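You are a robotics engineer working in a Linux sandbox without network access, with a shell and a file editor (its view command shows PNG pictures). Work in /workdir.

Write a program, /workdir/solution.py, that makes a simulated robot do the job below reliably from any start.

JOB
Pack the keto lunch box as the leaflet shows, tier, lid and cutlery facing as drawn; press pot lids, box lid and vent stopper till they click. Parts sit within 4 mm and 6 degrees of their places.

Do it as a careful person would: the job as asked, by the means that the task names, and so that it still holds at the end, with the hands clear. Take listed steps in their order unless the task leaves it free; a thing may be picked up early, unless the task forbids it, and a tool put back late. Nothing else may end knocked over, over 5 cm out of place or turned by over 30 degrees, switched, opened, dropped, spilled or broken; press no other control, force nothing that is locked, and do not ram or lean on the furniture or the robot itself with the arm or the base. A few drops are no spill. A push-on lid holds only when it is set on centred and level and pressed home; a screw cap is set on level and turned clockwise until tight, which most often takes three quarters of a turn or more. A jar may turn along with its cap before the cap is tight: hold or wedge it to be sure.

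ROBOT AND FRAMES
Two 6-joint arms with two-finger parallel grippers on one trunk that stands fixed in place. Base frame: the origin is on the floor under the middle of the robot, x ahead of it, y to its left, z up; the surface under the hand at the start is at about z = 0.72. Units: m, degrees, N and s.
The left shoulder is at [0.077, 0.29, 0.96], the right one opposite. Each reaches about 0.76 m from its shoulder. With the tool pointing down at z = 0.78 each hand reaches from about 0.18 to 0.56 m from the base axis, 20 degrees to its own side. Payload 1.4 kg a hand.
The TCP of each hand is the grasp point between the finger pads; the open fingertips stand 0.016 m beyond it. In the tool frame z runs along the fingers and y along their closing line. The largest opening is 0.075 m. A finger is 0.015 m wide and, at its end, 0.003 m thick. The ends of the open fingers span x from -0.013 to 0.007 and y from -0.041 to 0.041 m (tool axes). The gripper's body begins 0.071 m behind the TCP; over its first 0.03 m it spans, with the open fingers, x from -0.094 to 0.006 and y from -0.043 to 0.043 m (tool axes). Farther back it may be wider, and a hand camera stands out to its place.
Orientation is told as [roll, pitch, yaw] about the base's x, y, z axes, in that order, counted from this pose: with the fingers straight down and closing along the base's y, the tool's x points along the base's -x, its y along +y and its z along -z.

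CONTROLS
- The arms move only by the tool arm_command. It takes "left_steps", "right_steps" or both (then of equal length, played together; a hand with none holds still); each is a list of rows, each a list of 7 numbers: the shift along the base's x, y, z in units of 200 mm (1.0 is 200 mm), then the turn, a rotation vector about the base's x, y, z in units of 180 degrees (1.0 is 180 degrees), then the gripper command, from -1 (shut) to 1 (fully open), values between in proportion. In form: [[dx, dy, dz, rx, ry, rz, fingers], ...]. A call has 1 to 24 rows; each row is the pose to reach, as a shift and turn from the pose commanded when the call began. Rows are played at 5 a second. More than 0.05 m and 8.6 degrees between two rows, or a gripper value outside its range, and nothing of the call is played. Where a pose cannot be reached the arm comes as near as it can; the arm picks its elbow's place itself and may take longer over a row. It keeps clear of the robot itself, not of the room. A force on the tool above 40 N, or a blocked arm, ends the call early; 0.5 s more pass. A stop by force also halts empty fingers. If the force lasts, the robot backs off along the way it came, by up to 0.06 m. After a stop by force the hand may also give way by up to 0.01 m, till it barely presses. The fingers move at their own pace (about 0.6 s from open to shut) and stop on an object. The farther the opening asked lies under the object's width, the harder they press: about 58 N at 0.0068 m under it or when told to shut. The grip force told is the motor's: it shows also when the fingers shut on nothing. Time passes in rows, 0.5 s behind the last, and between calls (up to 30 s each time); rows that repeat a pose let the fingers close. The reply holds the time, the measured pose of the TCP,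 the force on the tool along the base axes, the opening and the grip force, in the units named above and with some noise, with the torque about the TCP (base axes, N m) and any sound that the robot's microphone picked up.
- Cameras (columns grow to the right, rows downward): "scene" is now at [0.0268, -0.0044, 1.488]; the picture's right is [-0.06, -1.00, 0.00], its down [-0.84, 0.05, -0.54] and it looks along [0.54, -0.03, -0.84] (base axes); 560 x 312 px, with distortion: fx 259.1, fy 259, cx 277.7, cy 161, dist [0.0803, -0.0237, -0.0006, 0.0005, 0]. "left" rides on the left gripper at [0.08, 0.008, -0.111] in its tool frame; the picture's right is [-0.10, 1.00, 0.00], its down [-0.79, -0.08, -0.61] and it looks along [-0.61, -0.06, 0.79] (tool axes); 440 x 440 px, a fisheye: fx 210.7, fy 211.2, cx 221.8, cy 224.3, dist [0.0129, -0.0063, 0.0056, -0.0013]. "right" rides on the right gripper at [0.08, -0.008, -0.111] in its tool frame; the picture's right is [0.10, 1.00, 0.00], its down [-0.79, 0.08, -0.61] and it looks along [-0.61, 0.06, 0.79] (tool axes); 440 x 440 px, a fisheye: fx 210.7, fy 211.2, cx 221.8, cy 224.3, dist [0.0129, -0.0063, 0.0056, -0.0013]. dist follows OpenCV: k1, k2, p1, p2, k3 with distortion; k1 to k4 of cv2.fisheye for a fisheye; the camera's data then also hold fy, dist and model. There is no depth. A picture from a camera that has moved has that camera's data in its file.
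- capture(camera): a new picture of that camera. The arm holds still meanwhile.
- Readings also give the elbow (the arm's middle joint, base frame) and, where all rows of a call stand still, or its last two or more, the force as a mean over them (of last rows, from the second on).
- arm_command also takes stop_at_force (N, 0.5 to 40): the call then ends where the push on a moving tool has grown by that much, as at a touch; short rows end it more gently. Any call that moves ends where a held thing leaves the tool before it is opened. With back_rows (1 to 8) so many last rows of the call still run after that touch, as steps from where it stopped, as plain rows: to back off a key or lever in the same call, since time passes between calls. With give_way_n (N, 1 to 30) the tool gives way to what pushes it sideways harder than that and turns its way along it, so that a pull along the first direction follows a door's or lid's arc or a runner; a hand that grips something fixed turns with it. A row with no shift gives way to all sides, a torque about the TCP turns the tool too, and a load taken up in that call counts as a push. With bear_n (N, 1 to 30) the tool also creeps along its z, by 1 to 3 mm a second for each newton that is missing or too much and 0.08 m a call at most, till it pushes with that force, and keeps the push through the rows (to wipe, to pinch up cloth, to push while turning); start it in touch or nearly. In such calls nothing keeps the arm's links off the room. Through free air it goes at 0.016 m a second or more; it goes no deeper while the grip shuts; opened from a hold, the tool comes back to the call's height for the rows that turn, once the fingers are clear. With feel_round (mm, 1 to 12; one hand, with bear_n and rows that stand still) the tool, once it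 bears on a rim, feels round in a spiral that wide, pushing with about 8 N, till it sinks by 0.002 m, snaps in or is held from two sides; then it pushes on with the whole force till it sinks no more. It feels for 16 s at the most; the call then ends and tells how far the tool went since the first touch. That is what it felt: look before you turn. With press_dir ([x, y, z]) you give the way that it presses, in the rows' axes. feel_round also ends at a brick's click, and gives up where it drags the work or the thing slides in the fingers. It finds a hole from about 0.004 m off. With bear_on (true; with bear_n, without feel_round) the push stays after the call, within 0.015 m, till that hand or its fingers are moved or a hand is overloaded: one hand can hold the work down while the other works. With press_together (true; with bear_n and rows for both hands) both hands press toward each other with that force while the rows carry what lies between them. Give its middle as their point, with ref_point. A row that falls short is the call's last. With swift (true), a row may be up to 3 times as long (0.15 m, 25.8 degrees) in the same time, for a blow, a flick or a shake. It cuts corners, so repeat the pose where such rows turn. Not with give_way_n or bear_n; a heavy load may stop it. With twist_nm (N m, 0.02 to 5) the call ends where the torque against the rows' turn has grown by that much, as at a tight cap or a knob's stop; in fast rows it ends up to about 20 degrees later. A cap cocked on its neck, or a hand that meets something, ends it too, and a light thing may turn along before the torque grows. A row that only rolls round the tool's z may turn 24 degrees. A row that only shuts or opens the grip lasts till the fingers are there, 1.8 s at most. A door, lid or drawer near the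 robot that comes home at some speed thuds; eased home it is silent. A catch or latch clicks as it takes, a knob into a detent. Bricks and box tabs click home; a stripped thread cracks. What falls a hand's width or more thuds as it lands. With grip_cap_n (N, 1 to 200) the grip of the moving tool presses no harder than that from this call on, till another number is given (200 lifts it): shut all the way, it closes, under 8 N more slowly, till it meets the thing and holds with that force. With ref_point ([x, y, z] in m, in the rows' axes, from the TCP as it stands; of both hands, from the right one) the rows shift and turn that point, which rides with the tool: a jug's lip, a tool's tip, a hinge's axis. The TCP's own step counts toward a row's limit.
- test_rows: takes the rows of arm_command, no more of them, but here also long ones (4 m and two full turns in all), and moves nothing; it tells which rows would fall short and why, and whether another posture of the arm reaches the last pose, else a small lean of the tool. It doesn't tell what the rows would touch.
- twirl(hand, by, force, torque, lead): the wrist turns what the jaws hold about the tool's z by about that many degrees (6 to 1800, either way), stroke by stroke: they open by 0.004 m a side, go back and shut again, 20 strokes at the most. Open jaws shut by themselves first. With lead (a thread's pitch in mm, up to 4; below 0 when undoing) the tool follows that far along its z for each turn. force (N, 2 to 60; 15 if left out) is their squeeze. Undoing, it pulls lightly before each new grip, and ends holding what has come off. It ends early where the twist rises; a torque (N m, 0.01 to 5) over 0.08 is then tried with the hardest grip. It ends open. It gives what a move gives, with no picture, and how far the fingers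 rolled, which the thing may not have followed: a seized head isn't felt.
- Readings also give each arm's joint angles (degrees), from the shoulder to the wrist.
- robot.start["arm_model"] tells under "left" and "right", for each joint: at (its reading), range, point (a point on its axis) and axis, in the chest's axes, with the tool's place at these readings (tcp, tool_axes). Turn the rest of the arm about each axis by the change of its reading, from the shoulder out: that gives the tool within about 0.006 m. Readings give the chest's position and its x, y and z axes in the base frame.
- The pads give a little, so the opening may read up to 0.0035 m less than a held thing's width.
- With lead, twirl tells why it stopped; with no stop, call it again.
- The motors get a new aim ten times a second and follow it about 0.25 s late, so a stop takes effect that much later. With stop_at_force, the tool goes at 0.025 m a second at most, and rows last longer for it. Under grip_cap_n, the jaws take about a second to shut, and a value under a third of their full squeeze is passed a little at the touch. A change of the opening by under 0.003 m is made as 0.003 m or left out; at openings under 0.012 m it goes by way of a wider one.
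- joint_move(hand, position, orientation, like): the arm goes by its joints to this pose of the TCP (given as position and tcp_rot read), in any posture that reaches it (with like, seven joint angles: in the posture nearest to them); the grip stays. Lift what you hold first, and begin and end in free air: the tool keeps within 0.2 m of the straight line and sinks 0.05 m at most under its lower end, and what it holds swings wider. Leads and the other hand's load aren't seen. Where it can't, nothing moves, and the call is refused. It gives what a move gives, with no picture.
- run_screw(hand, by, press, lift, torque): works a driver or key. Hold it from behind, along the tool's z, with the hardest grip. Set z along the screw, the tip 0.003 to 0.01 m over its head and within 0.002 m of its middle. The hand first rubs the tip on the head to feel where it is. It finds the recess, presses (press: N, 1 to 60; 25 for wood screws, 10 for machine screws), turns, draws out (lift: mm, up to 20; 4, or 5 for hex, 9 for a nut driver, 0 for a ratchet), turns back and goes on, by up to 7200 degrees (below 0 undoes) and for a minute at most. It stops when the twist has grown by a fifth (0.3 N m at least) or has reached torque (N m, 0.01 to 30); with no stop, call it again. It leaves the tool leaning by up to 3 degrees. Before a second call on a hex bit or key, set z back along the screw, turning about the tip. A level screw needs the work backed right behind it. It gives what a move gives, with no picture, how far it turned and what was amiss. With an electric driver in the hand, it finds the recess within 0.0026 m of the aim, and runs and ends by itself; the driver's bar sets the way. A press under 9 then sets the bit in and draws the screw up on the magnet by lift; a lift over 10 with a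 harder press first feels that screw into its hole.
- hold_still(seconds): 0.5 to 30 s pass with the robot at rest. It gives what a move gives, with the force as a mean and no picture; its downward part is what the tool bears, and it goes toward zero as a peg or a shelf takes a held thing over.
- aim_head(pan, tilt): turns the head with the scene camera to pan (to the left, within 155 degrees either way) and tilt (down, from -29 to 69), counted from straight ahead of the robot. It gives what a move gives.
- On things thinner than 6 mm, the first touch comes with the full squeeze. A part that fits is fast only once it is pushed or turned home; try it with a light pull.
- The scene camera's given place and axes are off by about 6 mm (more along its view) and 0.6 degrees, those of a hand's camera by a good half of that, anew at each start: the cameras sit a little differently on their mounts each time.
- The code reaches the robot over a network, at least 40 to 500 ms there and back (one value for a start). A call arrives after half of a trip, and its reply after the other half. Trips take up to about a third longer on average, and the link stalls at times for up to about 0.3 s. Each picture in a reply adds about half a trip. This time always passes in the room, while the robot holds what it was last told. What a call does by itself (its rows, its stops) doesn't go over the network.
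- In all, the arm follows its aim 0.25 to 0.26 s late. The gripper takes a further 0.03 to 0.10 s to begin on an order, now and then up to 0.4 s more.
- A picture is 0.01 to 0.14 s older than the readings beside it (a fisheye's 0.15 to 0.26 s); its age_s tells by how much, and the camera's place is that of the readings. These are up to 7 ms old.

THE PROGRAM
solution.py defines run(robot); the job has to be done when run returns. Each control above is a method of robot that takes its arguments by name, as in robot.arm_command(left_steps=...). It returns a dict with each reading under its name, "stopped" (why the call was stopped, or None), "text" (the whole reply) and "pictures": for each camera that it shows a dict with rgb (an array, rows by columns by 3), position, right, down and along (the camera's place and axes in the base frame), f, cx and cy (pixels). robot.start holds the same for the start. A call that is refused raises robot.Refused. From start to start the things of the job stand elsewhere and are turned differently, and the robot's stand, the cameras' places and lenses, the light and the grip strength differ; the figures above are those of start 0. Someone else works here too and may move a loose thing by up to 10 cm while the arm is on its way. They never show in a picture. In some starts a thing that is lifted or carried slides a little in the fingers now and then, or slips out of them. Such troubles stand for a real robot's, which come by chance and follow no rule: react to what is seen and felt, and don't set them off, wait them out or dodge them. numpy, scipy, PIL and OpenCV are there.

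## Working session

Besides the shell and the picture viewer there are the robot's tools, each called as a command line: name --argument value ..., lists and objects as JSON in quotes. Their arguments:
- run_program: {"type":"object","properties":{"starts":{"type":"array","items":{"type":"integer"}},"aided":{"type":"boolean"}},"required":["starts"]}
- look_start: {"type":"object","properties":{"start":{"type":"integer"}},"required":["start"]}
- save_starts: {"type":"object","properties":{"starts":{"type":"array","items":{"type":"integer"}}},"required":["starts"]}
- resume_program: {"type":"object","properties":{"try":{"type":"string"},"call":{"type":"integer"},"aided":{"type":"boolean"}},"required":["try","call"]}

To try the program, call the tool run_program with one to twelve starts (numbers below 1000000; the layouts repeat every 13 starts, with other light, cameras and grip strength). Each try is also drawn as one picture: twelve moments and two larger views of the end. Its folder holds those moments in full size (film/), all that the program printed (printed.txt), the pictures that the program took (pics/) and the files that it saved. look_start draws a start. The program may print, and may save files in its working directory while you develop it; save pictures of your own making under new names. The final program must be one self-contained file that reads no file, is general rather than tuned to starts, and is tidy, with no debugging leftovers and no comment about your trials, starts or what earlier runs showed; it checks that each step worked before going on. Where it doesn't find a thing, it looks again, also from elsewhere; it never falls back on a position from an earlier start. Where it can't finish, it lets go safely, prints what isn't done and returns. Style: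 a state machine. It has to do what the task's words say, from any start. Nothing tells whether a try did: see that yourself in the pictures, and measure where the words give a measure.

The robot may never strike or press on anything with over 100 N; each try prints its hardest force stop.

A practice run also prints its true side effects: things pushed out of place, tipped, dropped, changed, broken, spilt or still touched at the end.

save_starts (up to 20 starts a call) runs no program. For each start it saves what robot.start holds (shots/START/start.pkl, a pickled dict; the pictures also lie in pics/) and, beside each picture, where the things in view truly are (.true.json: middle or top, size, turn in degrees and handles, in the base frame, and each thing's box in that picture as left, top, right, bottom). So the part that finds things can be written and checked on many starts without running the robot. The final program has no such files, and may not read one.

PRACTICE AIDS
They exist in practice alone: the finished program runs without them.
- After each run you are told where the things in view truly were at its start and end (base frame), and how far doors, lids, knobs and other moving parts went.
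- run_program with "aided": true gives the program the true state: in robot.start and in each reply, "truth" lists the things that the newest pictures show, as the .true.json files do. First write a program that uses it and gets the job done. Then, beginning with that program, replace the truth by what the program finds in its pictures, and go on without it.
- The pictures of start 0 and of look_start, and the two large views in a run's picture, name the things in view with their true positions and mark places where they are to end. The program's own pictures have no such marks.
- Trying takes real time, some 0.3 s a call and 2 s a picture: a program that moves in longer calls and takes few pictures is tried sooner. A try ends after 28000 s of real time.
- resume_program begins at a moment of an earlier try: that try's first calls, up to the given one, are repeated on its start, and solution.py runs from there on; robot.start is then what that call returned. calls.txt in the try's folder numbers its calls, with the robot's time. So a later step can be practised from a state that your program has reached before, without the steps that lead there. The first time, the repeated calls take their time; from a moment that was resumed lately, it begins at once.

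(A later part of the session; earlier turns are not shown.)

```bash
cd /workdir && cat src/60_arm.py src/65_steps.py
```

```text
# ---------------------------------------------------------------- arms

def hand_points(width, spare=0.0):
    """Points on the fingers, as they open from a width by so much more, and on the gripper's body and camera."""
    fingers = []
    for z in np.arange(16, -71, -3.0):
        thick = np.interp(-z, [-16, 13, 50], [2.5, 7, 22.5]) + spare / MM / 2
        far = np.interp(-z, [-16, -10, 28, 44, 55], [-6, -11, -49, -70, -95])
        fingers += [(x, side * (width / MM / 2 + y), z) for x in np.linspace(far, 7, 6) for side in (-1, 1)
                    for y in (0, thick)]
    body = [(x, y, z) for x in range(-94, 7, 10) for y in range(-50, 51, 10) for z in (-71, -100)]
    body += [(x, y, z) for x in (58, 80, 102) for y in (-28, -14, 0, 14, 28) for z in (-92, -115, -140)]
    return np.array(fingers) * MM, np.array(body) * MM


class Stopped(Exception):
    """A move ended early."""


class Arm(Frame):
    """An arm whose pose is the true one of its tool: the readings, corrected by what the pictures have shown."""
    STAND, OFFSET, LASH, SAG, WOBBLE = (slice(6 * i, 6 * i + 6) for i in range(5))
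    WOBBLES = np.array([0.12, 0.06, 0.06, 0.08, 0.1, 0.1]) * DEG
    BIAS = spread(15, 25, 8, 4)
    FRICTION = np.array([0.9, 1.3, -1.25, 1.25, 1.15, 1.0]) * DEG
    STIFFNESS = np.array([77, 77, 77, 10, 10, 10])

    def __init__(self, belief, robot, side):
        sigmas = np.r_[spread(8, 6, 0.8, 0.1), np.array([0.7, 1, 1, 1.2, 1.8, 1.5]) * DEG,
                       np.array([0.15, 0.04, 0.04, 0.04, 0.1, 0.05]) * DEG,
                       np.array([0, 0.1, 0.1, 0.3, 0.3, 0.1]) * DEG, self.WOBBLES]
        super().__init__(belief, None, np.eye(4), sigmas)
        self.robot, self.side, self.errors = robot, side, np.zeros(30)
        start, model = robot.start, robot.start["arm_model"][side]
        chest = pose(start["chest position"], np.transpose(start["chest axes"]))
        self.real = norm(np.array(model["axis"])) > 0.5
        self.axes = unit(np.array(model["axis"])[self.real]) @ chest[:3, :3].T
        self.sense = np.sign(self.axes[0, 2])  # which way the first and the last joint count
        self.pivots = apply(chest, model["point"])[self.real]
        self.rest = np.radians(model["at"])[self.real]
        self.limits = np.radians(model["range"])[self.real] + np.array([7, -7]) * DEG
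        self.limits[2, 0] = 42 * DEG  # a straighter elbow makes friction read as a great force
        self.rest_pose = chest @ pose(model["tcp"], Rotation.from_matrix(np.transpose(model["tool_axes"])).as_matrix())
        self.joints = self.wanted = self.ordered = self.rest
        self.bias = np.zeros(6)  # how far a command has to lie from where the tool is to come to rest
        self.opening, self.clicked = 0.075, False
        self.mount = inv(self.read_pose(start)) @ Picture(start["pictures"][side]).camera
        self.camera = Frame(belief, self, self.mount, spread(3.5, 3.5, 0.3, 0.3))
        self.fingers = [Thing(belief, "finger", finger_shape(sign)) for sign in (-1, 1)]
        self.note(start)
        self.stay()

    def forward(self, joints):
        """The tool's pose at these joint angles, and the joints' twists."""
        T, twists = np.eye(4), np.zeros((6, 6))
        for j, (axis, pivot) in enumerate(zip(self.axes, self.pivots)):
            twists[:3, j], twists[3:, j] = apply(T, pivot), T[:3, :3] @ axis
            R = rot(axis * (joints[j] - self.rest[j]))
            T = T @ pose(pivot - R @ pivot, R)
        twists[:3] = np.cross(twists[:3].T, twists[3:].T).T
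        return T @ self.rest_pose, twists

    def inverse(self, goal, joints, excess=3 * DEG):
        """The joint angles near the given ones that come nearest to a pose, and how far they fall short."""
        scale, limits = np.array([1, 1, 1, 0.4, 0.4, 0.4]), self.limits + [-excess, excess]
        for _ in range(25):
            T, twists = self.forward(joints)
            miss = scale * np.r_[goal[:3, 3] - T[:3, 3], rotvec(goal @ inv(T))]
            J = scale[:, None] * (adjoint(pose(-T[:3, 3])) @ twists)
            step = J.T @ np.linalg.solve(J @ J.T + (1e-6 + 0.02 * norm(miss)) * np.eye(6), miss)
            before, joints = joints, np.clip(joints + step / max(1, abs(step).max() / 0.5), *limits.T)
            if abs(joints - before).max() < 1e-4:
                break
        return joints, norm(miss)

    def posture(self, goal):
        """Joint angles for a true pose of the tool, or None where it is out of reach."""
        way = goal[:3, 3] - 0.19 * goal[:3, 2] - self.pivots[0]
        heading = np.arctan2(way[1], way[0])
        roll = wrap(heading / DEG - np.arctan2(-goal[0, 1], goal[1, 1]) / DEG) * DEG
        guess = self.sense * heading, 0.5, 1.4, 1.0, 1.57, self.sense * roll
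        joints, miss = self.solve(goal, np.clip(guess, *self.limits.T), 0)
        return joints if miss < 0.3 * MM else None

    def solve(self, goal, joints, excess=3 * DEG):
        offset = self.errors[self.OFFSET] + self.errors[self.WOBBLE]
        joints, miss = self.inverse(inv(self.stand()) @ goal, joints + offset, excess)
        return joints - offset - self.errors[self.SAG] * self.torques(joints), miss

    def torques(self, joints):
        T, twists = self.forward(joints)
        return twists.T @ np.r_[-12 * Z, np.cross(apply(T, [-0.03, 0, -0.13]), -12 * Z)]

    def stand(self):
        return pose(self.pivots[0]) @ twist(self.errors[self.STAND]) @ pose(-self.pivots[0])

    def correct(self, step):
        self.errors = self.errors + step
        self.factors = np.array([np.ones(6), np.tanh((self.ordered - self.joints) / 0.003),
                                 self.torques(self.joints), np.ones(6)])
        T, self.twists = self.forward(self.joints + (self.errors[6:].reshape(4, 6) * self.factors).sum(0))
        self.local = self.stand() @ T

    def jacobian(self):
        J = np.zeros((6, len(self.belief.cov)))
        J[:, self.index] = np.hstack([adjoint(pose(self.pivots[0]))] + [self.twists * f for f in self.factors])
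        return J

    def read_pose(self, reply):
        turn = Rotation.from_euler("xyz", reply[self.side + "_tcp_rot"], degrees=True).as_matrix()
        return pose(reply[self.side + "_position"], turn @ tool(0))

    def note(self, reply):
        """Takes in the readings of a reply."""
        self.reply = reply
        self.width, self.squeeze = reply[self.side + "_gripper_width"], reply[self.side + "_finger_force"]
        for finger, sign in zip(self.fingers, (-1, 1)):
            finger.put(self, pose(sign * self.width / 2 * Y), np.zeros(6))
        self.arrive(self.read_pose(reply), np.radians(reply[self.side + "_joint angles"])[self.real])

    def listen(self, reply):
        """Notes whether a part has clicked home and not come off again."""
        for sound in re.findall(r"\b(click|snap|pop)\b", reply.get("text", "")):
            self.clicked = sound != "pop"

    def arrive(self, read, near):
        before, (self.joints, _) = self.joints, self.inverse(read, near, 1)
        keep = np.exp(-np.sqrt(abs(self.joints - before).max() / (15 * DEG)))
        wobble = np.arange(self.index.start, self.index.stop)[self.WOBBLE]
        self.belief.cov[wobble] *= keep
        self.belief.cov[:, wobble] *= keep
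        self.belief.cov[wobble, wobble] += (1 - keep**2) * self.WOBBLES**2
        self.errors[self.WOBBLE] *= keep
        self.correct(0)

    def play(self, path, **options):
        """Commands the joint angles of a path, one row each."""
        for first in range(0, len(path), 24):
            aims = [self.forward(joints)[0] for joints in path[first:first + 24]]
            aims = [pose(T[:3, 3] + self.bias[:3], rot(self.bias[3:]) @ T[:3, :3]) for T in aims]
            rows = [[*(T[:3, 3] - self.aim[:3, 3]) / 0.2, *rotvec(T @ inv(self.aim)) / np.pi,
                     np.clip(self.opening / 0.0375 - 1, -1, 1)] for T in aims]
            reply = self.robot.arm_command(**{self.side + "_steps": np.array(rows).tolist()}, **options)
            short = re.search(r"out of reach.*?row (\d+)", reply["text"])
            last = min(int(short[1]), len(aims)) - 1 if short else len(aims) - 1
            self.aim, self.wanted = aims[last], path[first + last]
            self.ordered = self.inverse(self.aim, self.wanted, 1)[0]
            self.note(reply)
            self.listen(reply)
            if reply["stopped"] and not short:
                self.stay()
            if reply["stopped"] or short:
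                raise Stopped

    def stay(self):
        """Takes the pose that the tool has got to for the commanded one."""
        self.aim, self.wanted, self.bias = self.read_pose(self.reply), self.joints, np.zeros(6)

    def route(self, start, end, pace=0.035):
        """Joint angles that lead the tool from one posture to another, round the shoulder and without tipping it."""
        A, B = self.forward(start)[0], self.forward(end)[0]
        a, b = A[:3, 3] - self.pivots[0], B[:3, 3] - self.pivots[0]
        swing = wrap(np.arctan2(b[1], b[0]) - np.arctan2(a[1], a[0]), 2 * np.pi)
        turn, rough = B[:3, :3] @ A[:3, :3].T, self.sense * (end - start) @ [1, 0, 0, 0, 0, -1]
        yaw = rough + wrap(np.arctan2(turn[1, 0] - turn[0, 1], turn[0, 0] + turn[1, 1]) - rough, 2 * np.pi)
        tip = rotvec(rot(-yaw * Z) @ turn)
        length = max(norm(b - a) / pace, (abs(yaw) + norm(tip)) / (3.2 * pace))
        count, path = int(1.25 * length) + 1, [start]
        for t in np.arange(1, count) / count:
            t -= np.sin(2 * np.pi * t) / 30
            position = self.pivots[0] + rot(t * swing * Z) @ (a + t * (rot(-swing * Z) @ b - a))
            path.append(self.inverse(pose(position, rot(t * yaw * Z) @ rot(t * tip) @ A[:3, :3]), path[-1])[0])
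        return self.bridged(path + [end])

    def bridged(self, path):
        """The path behind its first posture, with rows put in where a step is too long for one."""
        rows = []
        for start, end in zip(path, path[1:]):
            step = untwist(inv(self.forward(start)[0]) @ self.forward(end)[0])
            count = int(max(norm(step[:3]) / 0.04, norm(step[3:]) / 0.125, norm(end - start) / 0.17)) + 1
            rows += [start + (end - start) * (i + 1) / count for i in range(count)]
        return rows

    def move(self, *goals, pace=0.035, **options):
        """Goes through true poses of the tool, each drawn toward the shoulder where it lies out of reach."""
        path = [self.wanted]
        for goal in goals:
            inward = unit((self.pivots[0] - goal[:3, 3]) * [1, 1, 0])
            postures = (self.posture(shifted(goal, far * inward)) for far in np.arange(0, 0.08, 0.008))
            end = next((joints for joints in postures if joints is not None), None)
            path += self.route(path[-1], self.solve(goal, path[-1])[0] if end is None else end, pace)
        self.play(path[1:] + path[-1:], **options)

    def glide(self, goal, rows=3, shake=1.0, strain=0.0):
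        """Goes a short way under a tremor."""
        start, end = self.wanted, self.solve(goal, self.wanted)[0]
        A, B = self.forward(start)[0], self.forward(end)[0]
        way = untwist(inv(A) @ B)
        rows = max(rows, int(norm(way[:3]) / 0.008), int(norm(way[3:]) / 0.03))
        if rows > 16:
            self.play(self.route(start, self.inverse(A @ twist(way * (1 - 8 / rows)), start)[0], 0.02))
            return self.glide(goal, 8, shake, strain)
        path = [self.inverse(A @ twist(way * (i + 1) / rows), start)[0] for i in range(rows - 1)]
        self.shiver(path + [end + strain], shake)

    def shiver(self, path, shake):
        """Plays a path under a tremor, which frees the joints from their friction and then dies away."""
        tremor = shake * self.FRICTION
        tremor[1] *= np.interp(norm(self.position[:2] - self.pivots[0, :2]), [0.25, 0.6], [1, 1.45])
        amounts = np.r_[np.interp(np.arange(23), [max(0, len(path) - 8), 22], [1, 0.25]), 0]
        path = list(path) + [path[-1]] * (24 - len(path))
        self.play([joints + (-1) ** i * amounts[i] * tremor for i, joints in enumerate(path)])

    def strain(self, joints, force, point):
        """By how much the soft joints give when the tool pushes with that force at that point."""
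        return self.forward(joints)[1].T @ np.r_[force, np.cross(point, force)] / self.STIFFNESS

    def press(self, goal, force, point):
        """Pushes straight down at a point, with the tool held up in that pose by what it touches."""
        joints = self.solve(goal, self.joints)[0]
        end = joints + self.strain(joints, -force * Z, point)
        self.shiver(np.linspace(self.wanted, end, 9)[1:], 0.5)

    def land(self, goal, force, point, within):
        """Sets the load down with a light push, and again with a better aim where it comes to rest aside."""
        for again in True, True, False:
            self.glide(goal, 12, 0.8, self.strain(self.joints, -force * Z, point))
            miss = self.miss(goal)[:2]
            if norm(miss) < within or not again:
                return
            self.bias[:2] += 0.5 * miss.clip(-3 * MM, 3 * MM)
            self.glide(shifted(goal, 7 * MM * Z), 6, 0.8)

    def rub(self, goal, force, point, radius):
        """Bears lightly on a point and circles round a pose, so that what the tool holds slips into its seat."""
        joints = self.solve(goal, self.joints)[0]
        strain, path = self.strain(joints, -force * Z, point), []
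        for i, size in enumerate(np.interp(np.arange(22), [0, 10, 17, 21], [0.3, 1, 1, 0])):
            aside = radius * size * rot(i * 0.75 * Z)[:, 0]
            path.append(self.solve(shifted(goal, aside), joints)[0] + strain)
        self.shiver(path, 0.8)

    def ease(self, goal, within, tries=3):
        """Glides to a pose in free air until the tool rests about that near it."""
        for slack in 1 + np.arange(tries) / 6:
            self.glide(goal)
            miss = self.miss(goal)
            off = norm(miss * [1, 1, 0.4, 0.08, 0.08, 0.08])
            self.bias = np.clip(self.bias + miss * (0.85 if off > 7 * MM else 0.5), -self.BIAS, self.BIAS)
            if off < within * slack:
                return

    def miss(self, goal):
        return np.r_[goal[:3, 3] - self.position, rotvec(goal @ inv(self.pose))]

    def relax(self):
        """Takes the push off whatever the tool touches."""
        self.bias = np.zeros(6)
        self.play(self.bridged([self.wanted, self.joints]))

    def open(self, opening):
        self.opening = min(opening, 0.075)
        self.play([self.wanted] * 3)

    def shut(self, force, width):
        """Shuts the fingers till they hold a thing of that width with that force."""
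        self.opening = max(0, width - 9 * MM) if force > 50 else 0
        for _ in range(5):
            before = self.width
            self.play([self.wanted] * 6, grip_cap_n=force)
            if self.squeeze > 0.7 * min(force, 50) and (force > 20 or abs(self.width - before) < 0.5 * MM):
                return

    def leeway(self, joints):
        """How far the hand's camera stays off the robot's body at these joint angles."""
        x, y, z = apply(self.forward(joints)[0], self.mount[:3, 3])
        return max(x - 0.19, z - 0.867, abs(y) - 0.45)
# ---------------------------------------------------------------- the leaflet

def grip(height, width, force=200, spots=((0, 0, 0),)):
    """Where the fingertips take a part: their height over its foot, and spots as (x, y, heading of the tool)."""
    return SimpleNamespace(height=height * MM, width=width * MM, release=max(width + 6, 15) * MM, force=force,
                           spots=spots)


def step(name, base, at, entry, click=False, tip=0, play=4):
    """A part's place on its base. It is aligned `entry` above it, and set down tipped by `tip` where the hand
    needs the room. Farther than `play` to one side it isn't home."""
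    return SimpleNamespace(name=name, base=base, place=pose(np.array(at) * MM), entry=entry * MM, click=click, tip=tip,
                           allowed=np.array([play, 4, 4]) * MM, thing=None, done=False, tries=0, placings=0)


def error(step):
    """How far a step's part is off its place, as a share of the millimetres and the 6 degrees allowed."""
    shape, off = step.thing.shape, inv(step.place) @ step.thing.local
    turn = wrap(yaw_of(off), shape.period) if shape.period else 0
    shift = np.maximum(apply(off, shape.middle) - shape.middle, [-1, -1, 0])
    return max(norm(shift / step.allowed), np.hypot(tilt_of(off), turn) / 6)


LONG_WALLS = [(0, y, heading) for y in (-76.5, 76.5) for heading in (0, 180)]
SHORT_WALLS = [(x, 0, heading) for x in (-121.3, 121.3) for heading in (90, 270)]
HANDLE = [(-12, 0, 0), (-12, 0, 180)]
SOFT = 5  # the grip on food, in newtons
PUSHES = 10, 18, 25, 32
GRIPS = {
    "box": grip(34, 3, spots=LONG_WALLS + SHORT_WALLS), "tier": grip(22, 3, spots=LONG_WALLS),
    "lid": grip(17, 12, spots=[(0, 0, 0), (0, 0, 180)]), "cradle": grip(30, 5),
    "ice pack": grip(13, 50, spots=[(0, y, 90) for y in (0, -14, -30, 30, -48, 48)]),
    "divider": grip(42, 3, spots=[(x, 0, 0) for x in (0, 25, -25, 45, -45)]),
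    "pot": grip(28, 44, 12), "egg": grip(25, 43, SOFT), "cheese": grip(12, 44, SOFT), "pot lid": grip(8, 49, 32),
    "almond cup": grip(20, 51, SOFT), "olive cup": grip(20, 51, SOFT), "blueberry cup": grip(20, 51, SOFT),
    "stopper": grip(17, 21), "spoon": grip(3.5, 10, 20, HANDLE), "fork": grip(3.5, 10, 20, HANDLE)}
UNSTEADY = "egg", "divider"  # these stand only in a holder
SLIDING = "cradle", "cheese"  # nothing holds these in their places
TIPPING = "pot", "pot lid", "divider", "tier", "lid", "stopper", "spoon", "fork"  # a tilt of these shows in a picture
LYING = {"box": 0, "egg": 10, "spoon": 15, "fork": 15}  # millimetres over the table where not on the bare tray


def leaflet():
    """The steps in their order. A base is given by the number of its step; x runs to the right, y to the back."""
    steps = [step("box", None, (0, 0, 0), 15),
             step("cradle", 0, (0, 0, 4), 8), step("ice pack", 0, (80, 0, 4), 9, tip=9, play=2.8),
             step("pot", 0, (-80.1, 35.8, 4), 10), step("pot", 0, (-80.1, -35.8, 4), 10),
             step("egg", 1, (0, 36, 1.5), 10), step("egg", 1, (0, -36, 1.5), 10),
             step("cheese", 0, (80, 35.5, 22), 7), step("cheese", 0, (80, -35.5, 22), 7),
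             step("pot lid", 3, (0, 0, 33), 11, True), step("pot lid", 4, (0, 0, 33), 11, True),
             step("divider", 0, (-39.7, 0, 4), 80), step("divider", 0, (39.7, 0, 4), 80),
             step("tier", 0, (0, 0, 66), 11),
             step("almond cup", 13, (-78, 0, 8.7), 10), step("olive cup", 13, (0, 0, 8.7), 10),
             step("blueberry cup", 13, (78, 0, 8.7), 10),
             step("lid", 13, (0, 0, 42), 12, True),
             step("stopper", 17, (96, 0, 8.3), 12, True),
             step("spoon", 17, (0, 46, 15.6), 13), step("fork", 17, (0, -46, 15.6), 13)]
    for one in steps:
        if one.name == "divider":
            one.place = one.place @ pose(yaw=90)
    return steps
```

```bash
cd /workdir && cat src/70_eyes.py; cat dev/hook.py; cat dev/mk.py
```

```text
# ---------------------------------------------------------------- seeing

def around(thing, reach):
    x, y = thing.position[:2]
    return x - reach, x + reach, y - reach, y + reach


class Bench:
    """The table as the robot knows it: its arms, its cameras and the things of the job."""
    AREA = 0.22, 0.74, -0.66, 0.62

    def __init__(self, robot, names):
        self.robot, self.belief = robot, Belief()
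        self.arms = {side: Arm(self.belief, robot, side) for side in ("left", "right")}
        self.things = [Thing(self.belief, name, SHAPES[name])
                       for name in sorted(names, key=lambda name: -SHAPES[name].reach)]
        self.light = {name: Picture(data).table_light() for name, data in robot.start["pictures"].items()}
        self.head = Frame(self.belief, None, Picture(robot.start["pictures"]["scene"]).camera, spread(6, 9, 0.6, 0.6))
        self.picture = self.camera = None

    @property
    def known(self):
        return [thing for thing in self.things if thing.known]

    def capture(self, arm=None):
        """Takes a picture with an arm's camera, once the arm is at rest, or with the head's."""
        name = arm.side if arm else "scene"
        for _ in range(3):
            reply = self.robot.capture(camera=name)
            self.picture = Picture(reply["pictures"][name], self.light[name])
            if not arm:
                break
            arm.listen(reply)
            before = arm.position
            arm.arrive(self.picture.camera @ inv(arm.mount), arm.joints)
            if norm(arm.position - before) < 1.5 * MM:
                break
        self.camera = arm.camera if arm else self.head

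    def others(self, *things):
        fingers = [finger for arm in self.arms.values() for finger in arm.fingers]
        return [thing for thing in self.known + fingers if thing not in things]

    def look(self, arm, *suspects):
        """Takes a picture and corrects the belief by it. The suspects may have moved since they were last seen,
        with whatever rides on them."""
        self.capture(arm)
        steady = [thing for thing in self.known if not any(map(thing.rides, suspects))]
        if arm and arm.opening > 0.07:
            steady += arm.fingers
        self.belief.observe(self.picture, self.camera, steady, self.others(*steady))
        for thing in steady:
            self.review(thing)
        for i, thing in enumerate(suspects):
            self.follow(thing, [other for other in self.known
                                if other.rides(thing) and not any(map(other.rides, suspects[i + 1:]))])

    def review(self, thing):
        """Forgets a loose thing that twice hasn't been where it should."""
        if thing.seen:
            thing.strikes = 0
        elif thing.shown > 25 and thing.match < 0.15 and norm(thing.position - self.camera.position) < 0.4:
            thing.strikes += 1
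            thing.known &= thing.strikes < 2 or thing.parent is not None or thing.name == "box"

    def follow(self, thing, group):
        """Takes a thing to have moved only where that makes its group fit the picture clearly better."""
        best, slack, count = -np.inf, 0 * thing.freedom, 0
        for cost, variance, tips in thing.moves():
            thing.loosen(variance)
            fit = self.belief.fit(self.picture, self.camera, group, self.others(*group))
            sunk = fit and tips and thing.sinks(self.belief.gain(fit.slopes, fit.weight)[thing.index] @ fit.pull)
            thing.loosen(-variance)
            if fit and not sunk and any(other.seen for other in group):
                count = count or fit.count
                evidence = 0.6 * count * fit.likeness - fit.surprise - cost
                if evidence > best:
                    best, slack = evidence, variance
        thing.loosen(slack)
        fit = self.belief.fit(self.picture, self.camera, group, self.others(*group))
        if fit and (slack.any() or thing.shape.period or not thing.held):
            self.belief.update(fit.slopes, fit.weight, fit.pull)

    def explained(self, thing, T):
        """Whether a known thing stands in that place, or one of like colour covers it in the picture."""
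        middle, eye = apply(T, thing.shape.middle)[None], self.camera.position
        for other in self.known:
            back = inv(other.pose)
            if other.shape.gap(apply(back, middle)) < 8 * MM:
                return True
            alike = other.shape.colour[:2] @ thing.shape.colour[:2] > 0.9 or other.name == "tier"
            if alike and other.shape.hides(apply(back, eye), apply(back, 2 * middle - eye))[0]:
                return True
        return False

    def candidates(self, thing, area, height):
        """The poses at which an unknown thing fits the last picture, standing as on its tray to within `height`
        millimetres, and how well."""
        doubt = spread(3 + 40 * thing.shape.reach, height, 0.2, 4 * (thing.shape.period > 0))
        if thing.name == "divider":
            doubt[3] = 3 * DEG
        floor, last, found = TABLE + LYING.get(thing.name, 8) * MM, thing.pose, []
        for score, T in self.picture.search(self.camera.pose, thing.shape, floor, area):
            if score > 0.3 and not self.explained(thing, T):
                thing.put(None, T, doubt)
                self.belief.fit(self.picture, self.camera, [thing], self.others(thing))
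                if thing.seen and score + 2 * thing.match > (1.95 if thing.shape.small else 1.3):
                    found.append(SimpleNamespace(name=thing.name, pose=T, doubt=doubt, match=thing.match,
                                                 quality=score + thing.match + 4 * thing.shape.reach))
        thing.put(None, last, doubt)
        return found

    def displaced(self, thing):
        """Whether a loose thing fits the last picture clearly better elsewhere. Some of its edges may still fit
        where it was, if it has been pushed along them."""
        if thing.parent or thing.match > 0.6:
            return False
        shown, match, cov = thing.shown, thing.match, self.belief.cov.copy()
        thing.known = False
        rivals = self.candidates(thing, around(thing, 0.13), 3)
        thing.known, thing.shown, thing.match, self.belief.cov = True, shown, match, cov
        return any(rival.match > match + 0.15 and norm(rival.pose[:3, 3] - thing.position) > 0.015 for rival in rivals)

    def find(self, area=AREA, height=0.3):
        """Seeks the unknown things in the last picture: the large ones first, lest a bit of one pass for a small one,
        and the small ones, which look alike, from near by and in rivalry."""
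        missing = {thing.name: thing for thing in self.things if not thing.known}
        groups = [[thing] for thing in missing.values() if not thing.shape.small]
        groups.append([thing for thing in missing.values() if thing.shape.small])
        for group in groups:
            options = [option for thing in group for option in self.candidates(thing, area, height)]
            for option in sorted(options, key=lambda option: -option.quality):
                thing = next((thing for thing in self.things if thing.name == option.name and not thing.known), None)
                if thing and not self.explained(thing, option.pose):
                    thing.put(None, option.pose, option.doubt)
                    self.admit(thing)

    def admit(self, thing):
        """Counts a thing as found, and takes its place from the last picture alone."""
        fit = self.belief.fit(self.picture, self.camera, [thing], self.others(thing))
        if thing.seen:
            thing.loosen(thing.variance(50, 0, 0, 30))
            self.belief.update(fit.slopes, fit.weight, fit.pull)
        thing.known, thing.strikes, thing.freedom = True, 1, thing.loose()
        self.face(thing)

    def face(self, thing):
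        """Tells the two ends of a thing apart by what fits the last picture better."""
        if thing.shape.period < 360:
            return
        local, supports = thing.local, []
        for turn in (0, 180):
            thing.local = local @ pose(yaw=turn)
            self.belief.fit(self.picture, self.camera, [thing], self.others(thing))
            supports.append(thing.support)
        thing.local = local
        if supports[1] > supports[0] + 4:
            thing.hang(thing.parent, pose(yaw=180))
            thing.loosen(thing.variance(3, 0, 0, 1))
        self.belief.observe(self.picture, self.camera, [thing], self.others(thing))

    def view(self, thing):
        """The last picture, with the camera and all else held as they stand now, and where a thing may be in it."""
        floors, area = np.arange(TABLE + 8 * MM, self.top() + 10 * MM, 0.03), around(thing, 0.2)
        hints = [hint for floor in floors for hint in self.picture.search(self.camera.pose, thing.shape, floor, area)]
        hints = [T for _, T in sorted(hints, key=lambda hint: -hint[0]) if not self.explained(thing, T)][:6]
        return SimpleNamespace(picture=self.picture, camera=SimpleNamespace(pose=self.camera.pose, jacobian=lambda: 0),
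                               others=[SimpleNamespace(shape=other.shape, pose=other.pose) for other in self.others()],
                               hints=hints)

    def trial(self, thing, T, own, views):
        """Fits a thing from a rough pose, to one view and then to all. Gives how well it fits, and its pose."""
        wide, merits = thing.variance(4 + 60 * thing.shape.reach, 15, 15, 10), []
        for size in 1, 0.6, 0.3:
            thing.put(None, T, np.zeros(6))
            thing.loosen(size**2 * wide)
            fit = self.belief.fit(own.picture, own.camera, [thing], own.others)
            if not fit or thing.match < 0.5 - 0.4 * size:
                return 0, T
            T = T @ twist(fit.change[0])
        for size in 0.6, 0.2:
            thing.put(None, T, np.zeros(6))
            thing.loosen(size**2 * wide)
            merits = []
            for view in [own] + [view for view in views if view is not own]:
                self.belief.observe(view.picture, view.camera, [thing], view.others)
                merits.append(thing.shown * (thing.match - 0.4))
            T = thing.pose
        lowest = apply(T, thing.shape.corners)[:, 2].min()
        sound = sorted(merits)[-2] > 5 and tilt_of(T) < 110 and lowest > TABLE - 6 * MM
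        return sound * sum(merits) * (1 - tilt_of(T) / 900), T

    def retrieve(self, thing, views):
        """Seeks a thing in several views at once, as it may have fallen and lie on others or lean on them."""
        middle, last = pose(thing.shape.middle), thing.pose
        tips = [0 * Z] + [tilt * DEG * rot(2 * np.pi * k / ways * Z)[:, 0]
                          for tilt, ways in ((28, 6), (90, 8 * thing.shape.small)) for k in range(ways)]
        trials = [self.trial(thing, T @ middle @ pose(rotation=rot(tip)) @ inv(middle), view, views)
                  for view in views for T in view.hints for tip in tips]
        merit, T = max(trials, key=lambda trial: trial[0], default=(0, last))
        thing.put(None, T if merit > 0 else last, spread(2, 2, 1.5, 1.5 * (thing.shape.period > 0)))
        if merit > 0:
            self.admit(thing)

    def room(self, points, but=()):
        """How far the points stay off the known things."""
        gaps = [0.05]
        for thing in self.known:
            local = apply(inv(thing.pose), points)
            near = norm(local - thing.shape.middle) < thing.shape.reach + 0.03
            if near.any() and thing not in but:
                gaps.append(thing.shape.gap(local[near]))
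        return min(gaps)

    def top(self):
        """The height of the tallest thing that stands on the table."""
        return max([TABLE + 0.07] + [apply(thing.pose, thing.shape.corners)[:, 2].max()
                                     for thing in self.known if not any(map(thing.rides, self.arms.values()))])

    def free_spot(self, thing, wish):
        """The pose nearest to a wished place at which a thing, facing the robot, keeps off the others' trays."""
        shifts = sorted(np.mgrid[-64:1:4, -60:61:20].reshape(2, -1).T * MM, key=lambda shift: norm(shift * [1, 0.5]))
        spots = [pose([*(wish + shift), TABLE], yaw=-90) for shift in shifts]
        feet = [apply(other.pose, other.shape.edges[:, :3]) for other in self.known if other is not thing]
        feet = np.vstack(feet + [Z])
        reach = (thing.shape.high - thing.shape.low)[:2] / 2 + 0.022
        return max(spots, key=lambda T: min(0, (abs(apply(inv(T), feet)[:, :2]) - reach).max(1).min()))
import os, pickle, time, traceback, builtins
np.set_printoptions(precision=1,suppress=True,linewidth=200)
NAMES={'upper tier':'tier','dip pot':'pot','hard boiled egg':'egg','waxed cheese round':'cheese','lunch fork':'fork','lunch spoon':'spoon','egg cradle':'cradle'}
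LOG=None if globals().get('OFFLINE') else open('log.txt','w')
def log(*a): builtins.print(*a,file=LOG,flush=True)
def show(d): return f'{d[:3]*1e3}{d[3:]/DEG}'
Job.done=property(lambda J:next((i for i,s in enumerate(J.steps) if not s.done),21))
DROP=[]
class Spy:
    def __init__(s,r): s.r=r; s.start=r.start; s.Refused=r.Refused; s.n=0; s.truth=r.start.get('truth'); s.t=0; s.data=[]; s.tape=[]
    def __getattr__(s,name):
        def call(**k):
            if DROP and name=='arm_command':
                n,w=DROP.pop()
                for r in next(v for a,v in k.items() if 'steps' in a)[n:]: r[6]=min(1,w/0.0375-1)
            rep=getattr(s.r,name)(**k); s.n+=1; s.truth=rep.get('truth') or s.truth; s.t=rep.get('t',s.t)
            if OPT.get('tape'): s.tape.append((name,k,rep))
            if name in('arm_command','joint_move'):
                extra=[l for l in rep['text'].split('\n') if l.strip() and not l.startswith(('t:','left_','right_','chest ','head pan','left joints','right joints','truth'))]; s.F=rep['right_force']
                o={a:b for a,b in k.items() if 'steps' not in a}; h='left' if 'left_steps' in k or k.get('hand')=='left' else 'right'
                if extra or o: log(f'    #{s.n}',o,extra,'w',rep[h+'_gripper_width'],'g',rep[h+'_finger_force'],'F',rep[h+'_force'])
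                if OPT.get('trace'):
                    c=s.r.capture(camera='right'); s.n+=1
                    log('   trace',s.n,len(k.get('right_steps',[])),rep['right_position'],rep['right_tcp_rot'],rep['right_gripper_width'],rep['right_force'],[(u['name'][:3],u['centre'],u['tilt']) for u in c['truth'] if u['centre'][0]<.4 and 'egg' in u['name']])
            return rep
        return call
FITS=[]
_fit=Belief.fit
def fit_(self,picture,*a,**k):
    f=_fit(self,picture,*a,**k)
    if f:
        key=tuple(id(t) for t in a[1]); FITS[:]=[x for x in FITS if x[0]!=key]; FITS.append((key,f))
    return f
Belief.fit=fit_
_look=Bench.look
def look_(self,arm,*sus,**k):
    del FITS[:]; before=[t.local for t in sus]; cam0=arm.pose if arm else np.eye(4)
    _look(self,arm,*sus,**k); spy=self.robot; J=spy.job
    im=cv2.resize((self.picture.rgb*1.25)[...,::-1].clip(0,255).astype(np.uint8),None,fx=1.5,fy=1.5,interpolation=cv2.INTER_CUBIC)
    for p,f in FITS:
        for q,w in zip(f.rim.pixel,f.share): cv2.circle(im,tuple(int(v) for v in ((q+.5)*1.5-.5)*16),10,(0,255,0) if w>.5 else (0,0,255),-1,cv2.LINE_AA,4)
    cv2.putText(im,f'{spy.n} {spy.state}',(5,18),0,.6,(255,255,255)); cv2.imwrite(f'o{spy.n:04d}.jpg',im[:500])
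    msg=f'  look #{spy.n} cam{(arm.position-cam0[:3,3])*1e3 if arm else ""}'
    for t,b in zip(sus,before):
        msg+=f' | {t.name} {t.shown} {t.match:.2f} d{show(untwist(inv(b)@t.local))}'
    if J.thing is not None and J.thing.known and spy.truth:
        c=apply(J.thing.pose,Z*J.thing.shape.high[2]/2); tr=[t for t in spy.truth if NAMES.get(t['name'],t['name'])==J.thing.name]
        if tr:
            t=min(tr,key=lambda t:norm(c-t['centre'])); msg+=f" | err{(c-t['centre'])*1e3} tilt {tilt_of(J.thing.pose):.1f}/{t['tilt']}"
    if J.thing is not None and J.place is not None and spy.state not in('approach','pick','seek','survey'): msg+=' | off'+show(untwist(inv(J.goal)@J.thing.pose))+f' lift {J.thing.lift(J.setting(J.goal))*1e3:.1f} Fz {J.arm.reply[J.arm.side+"_force"][2]} w {J.arm.width*1e3:.1f}'
    log(msg)
Bench.look=look_
_ease=Arm.glide
def glide_(self,goal,*a,**k):
    _ease(self,goal,*a,**k); log(f'    glide #{self.robot.n} miss',show(self.miss(goal)),'bias',show(self.bias),'F',self.reply[self.side+'_force'])
Arm.glide=glide_
for _n in('press','rub'):
    def _w(n,f):
        def g(self,goal,*a): f(self,goal,*a); log(f'    {n} #{self.robot.n} {a[0]} N miss',show(self.miss(goal)),'F',self.reply[self.side+'_force'])
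        return g
    setattr(Arm,_n,_w(_n,getattr(Arm,_n)))
def report(J,spy):
    for t in J.bench.things:
        c=apply(t.pose,Z*t.shape.high[2]/2); tr=[u for u in (spy.start.get('truth') or []) if NAMES.get(u['name'],u['name'])==t.name]
        log('   ',t.name,t.known,c*1e3,f'{yaw_of(t.pose):.1f}',(c-min(tr,key=lambda u:norm(c-u['centre']))['centre'])*1e3 if tr else '')
import io,zlib,base64,sys,types
class Pk(pickle.Pickler):
    def persistent_id(s,o):
        if isinstance(o,Spy): return ('spy',)
        if isinstance(o,Shape): return ('shape',next((n for n,v in SHAPES.items() if v is o),int(np.sign(o.middle[1]))))
        if isinstance(o,Picture): return ('pic',{**o.__dict__,'raw':None,'rgb':cv2.imencode('.png',o.raw)[1].tobytes()})
def dumps(o): f=io.BytesIO(); Pk(f).dump(o); return zlib.compress(f.getvalue(),1)
def loads(b,spy=None):
    class Un(pickle.Unpickler):
        def find_class(s,m,n): return globals()[n] if m==Job.__module__ or m=='<run_path>' else super().find_class(m,n)
        def persistent_load(s,p):
            if p[0]=='spy': return spy
            if p[0]=='shape': return SHAPES[p[1]] if p[1] in SHAPES else finger_shape(p[1])
            o=Picture.__new__(Picture); o.__dict__.update(p[1]); o.raw=cv2.imdecode(np.frombuffer(o.rgb,np.uint8),1); o.rgb=np.minimum(o.raw/np.float32(o.light),np.float32(255/np.max(o.light))); return o
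    return Un(io.BytesIO(zlib.decompress(b))).load()
_pi=Picture.__init__
def pi_(s,d,light=1.0): _pi(s,d,light); s.light=light; s.raw=np.asarray(d['rgb'],np.uint8)
Picture.__init__=pi_
_cap=Bench.capture
def cap_(self,arm=None):
    _cap(self,arm)
    if OPT.get('dump'): open(f'l{self.robot.n:04d}.pkl','wb').write(dumps((self.robot.job,self.robot.state,self.robot.truth)))
Bench.capture=cap_
def run(robot):
    m=types.ModuleType(Job.__module__); m.__dict__.update(globals()); sys.modules[Job.__module__]=m
    spy=Spy(robot); spy.state=''; t0=time.time()
    if 'resume' in OPT:
        J,name=loads(base64.b64decode(OPT['resume']),spy); spy.job=J; spy.n=OPT['call']; state=getattr(J,OPT.get('state',name))
        for a,b in zip(J.steps,leaflet()): a.place,a.entry,a.tip=b.place,b.entry,b.tip
        J.only=OPT.get('only',getattr(J,'only',None))
    else:
        J=spy.job=Job(spy); state=J.survey
        J.only=OPT.get('sets',{}).get(tuple(robot.start['left_position']))
    rng=np.random.default_rng(int(abs(np.array(robot.start['left_position'])).sum()*1e4+abs(np.array(robot.start['right_position'])).sum()*1e7))
    FORCE={}
    if OPT.get('force'):
        FORCE={int(rng.choice([11,12])):'retry', int(rng.choice([3,9,10,13,17,18,19])):'retry'}
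        if rng.random()<.5: FORCE[int(rng.choice([4,5,7,11,12,14,20]))]='lost'
        log('FORCE',FORCE)
    DROPS=[]
    if OPT.get('drop'):
        pool=OPT.get('pool',list(range(1,21))); DROPS=[int(i) for i in rng.choice(pool,OPT['drop'],replace=False)]; log('DROPS',sorted(DROPS))
        if OPT.get('stat'): J.only=[0,1]+DROPS
    dropped=None
    def where(J):
        c=apply(J.thing.pose,Z*J.thing.shape.high[2]/2)
        return [(u['centre'],u['yaw'],u['tilt']) for u in spy.truth or [] if NAMES.get(u['name'],u['name'])==J.thing.name]
    try:
        while state:
            if state.__name__=='lower' and J.base is not None and J.done in FORCE:
                how=FORCE.pop(J.done); log('FORCED',how); J.attempts=1; state=getattr(J,how)
            if state.__name__=='carry' and J.done in DROPS:
                DROPS.remove(J.done); dropped=J.done; a=J.arm; n=int(rng.integers(1,4)); log('BEFORE',J.done,J.thing.name,where(J))
                path=a.route(a.wanted,a.solve(J.raised(a.pose),a.wanted)[0]); DROP.append((n,a.width+.014))
                try: a.play((path+path[-1:]*4)[:n+3])
                except Stopped: pass
                log('DROPPED',J.done,'row',n,'of',len(path),'height %.0f'%((J.thing.position-J.origin[:3,3])[2]*1e3)); state=J.recover; J.stops-=1; J.sought=0
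            if dropped==J.done and spy.state=='seek':
                J.sought+=1; log('AFTER',J.done,J.thing.name,'truth',where(J),'belief',J.thing.known,apply(J.thing.pose,Z*J.thing.shape.high[2]/2)*1e3,'tilt %.0f yaw %.0f'%(tilt_of(J.thing.pose),yaw_of(J.thing.pose)))
            if OPT.get('stat') and dropped==J.done and J.done>1 and getattr(J,'sought',0) and (state.__name__ in('seek','approach','give_up')):
                log('RESULT',J.done,J.thing.name,state.__name__); J.step.done=True; J.step.placings=3; state=J.next_step
            spy.state=state.__name__
            if spy.state=='next_step':
                for i,s_ in enumerate(J.steps):
                    if J.only and i not in J.only: s_.done=True; s_.placings=3
            if spy.state=='finish' and OPT.get('skip') and J.done<21 and J.done and not J.held and J.stops<=12:
                k=J.done; log('SKIPPED',k); builtins.print('SKIPPED',k)
                for i,s_ in enumerate(J.steps):
                    if i==k or (s_.base is not None and (s_.base==k or J.steps[s_.base].base==k)): s_.done=True; s_.placings=3
                state=J.next_step; continue
            if spy.state in('next_step','align','press','lower'):
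                open(f's{spy.n:04d}.pkl','wb').write(dumps((J,spy.state)))
                if J.done>=OPT.get('stop',99): break
            log(f'{spy.state} {J.done} {J.thing.name if J.thing else ""} #{spy.n} t={spy.t:.0f} real={time.time()-t0:.0f}')
            state=J.advance(state)
            if spy.state=='survey': report(J,spy)
            if spy.state=='check': log('  errors',' '.join(f'{i}:{error(s_):.2f}' for i,s_ in enumerate(J.steps) if s_.thing and s_.base is not None and s_.thing.parent and (s_ is J.step or s_.name in SLIDING)))
            if spy.state=='check' and spy.truth:
                for t in spy.truth:
                    if NAMES.get(t['name'],t['name'])==J.thing.name and norm(np.array(t['centre'])-J.thing.position)<.08: log('  truth',t['centre'],t['foot_top_z'],t['yaw'],t['tilt'])
            if spy.state=='plan' and J.grasp is not None:
                T=J.taking; U=J.goal@J.grasp
                log('  grasp',J.arm.side,'lean %.0f'%np.degrees(np.arcsin(-T[2,0])),'yaw %.0f -> %.0f'%(wrap(yaw_of(T)+180),wrap(yaw_of(U)+180)),T[:3,3]*1e3,U[:3,3]*1e3)
    except Exception as e:
        log(traceback.format_exc()); builtins.print('CRASH',repr(e))
    builtins.print('done',J.done,'real %.0f'%(time.time()-t0))
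# mk.py [key=value ...]  sets={start:[steps]}  resume=run:call
import sys,pickle,base64,glob,os
O={}
for a in sys.argv[1:]:
    k,v=a.split('=',1)
    if k=='sets': O[k]={tuple(pickle.load(open(f'/workdir/shots/{s}/start.pkl','rb'))['left_position']):l for s,l in eval(v).items()}
    elif k=='resume':
        r,c=v.split(':'); O[k]=base64.b64encode(open(glob.glob(f'/workdir/runs/{r}*')[0]+f'/s{int(c):04d}.pkl','rb').read()).decode(); O['call']=int(c)
    else: O[k]=eval(v)
open('/workdir/dev/opt.py','w').write('OPT='+repr(O)+'\n'); os.system('/workdir/dev/build.sh hook.py opt.py')
```

```bash
cd /workdir && cp solution.py /tmp/final_a.py && rm -rf /tmp/src_029 && cp -r src /tmp/src_029 && md5sum solution.py && grep -c "OPT\|truth" solution.py; df -h /workdir | tail -1
```

```text
9ed17ddea0bb228025eb76bd829fe27d  solution.py
0
/dev/vda        252G   19G   63G  23% /
```

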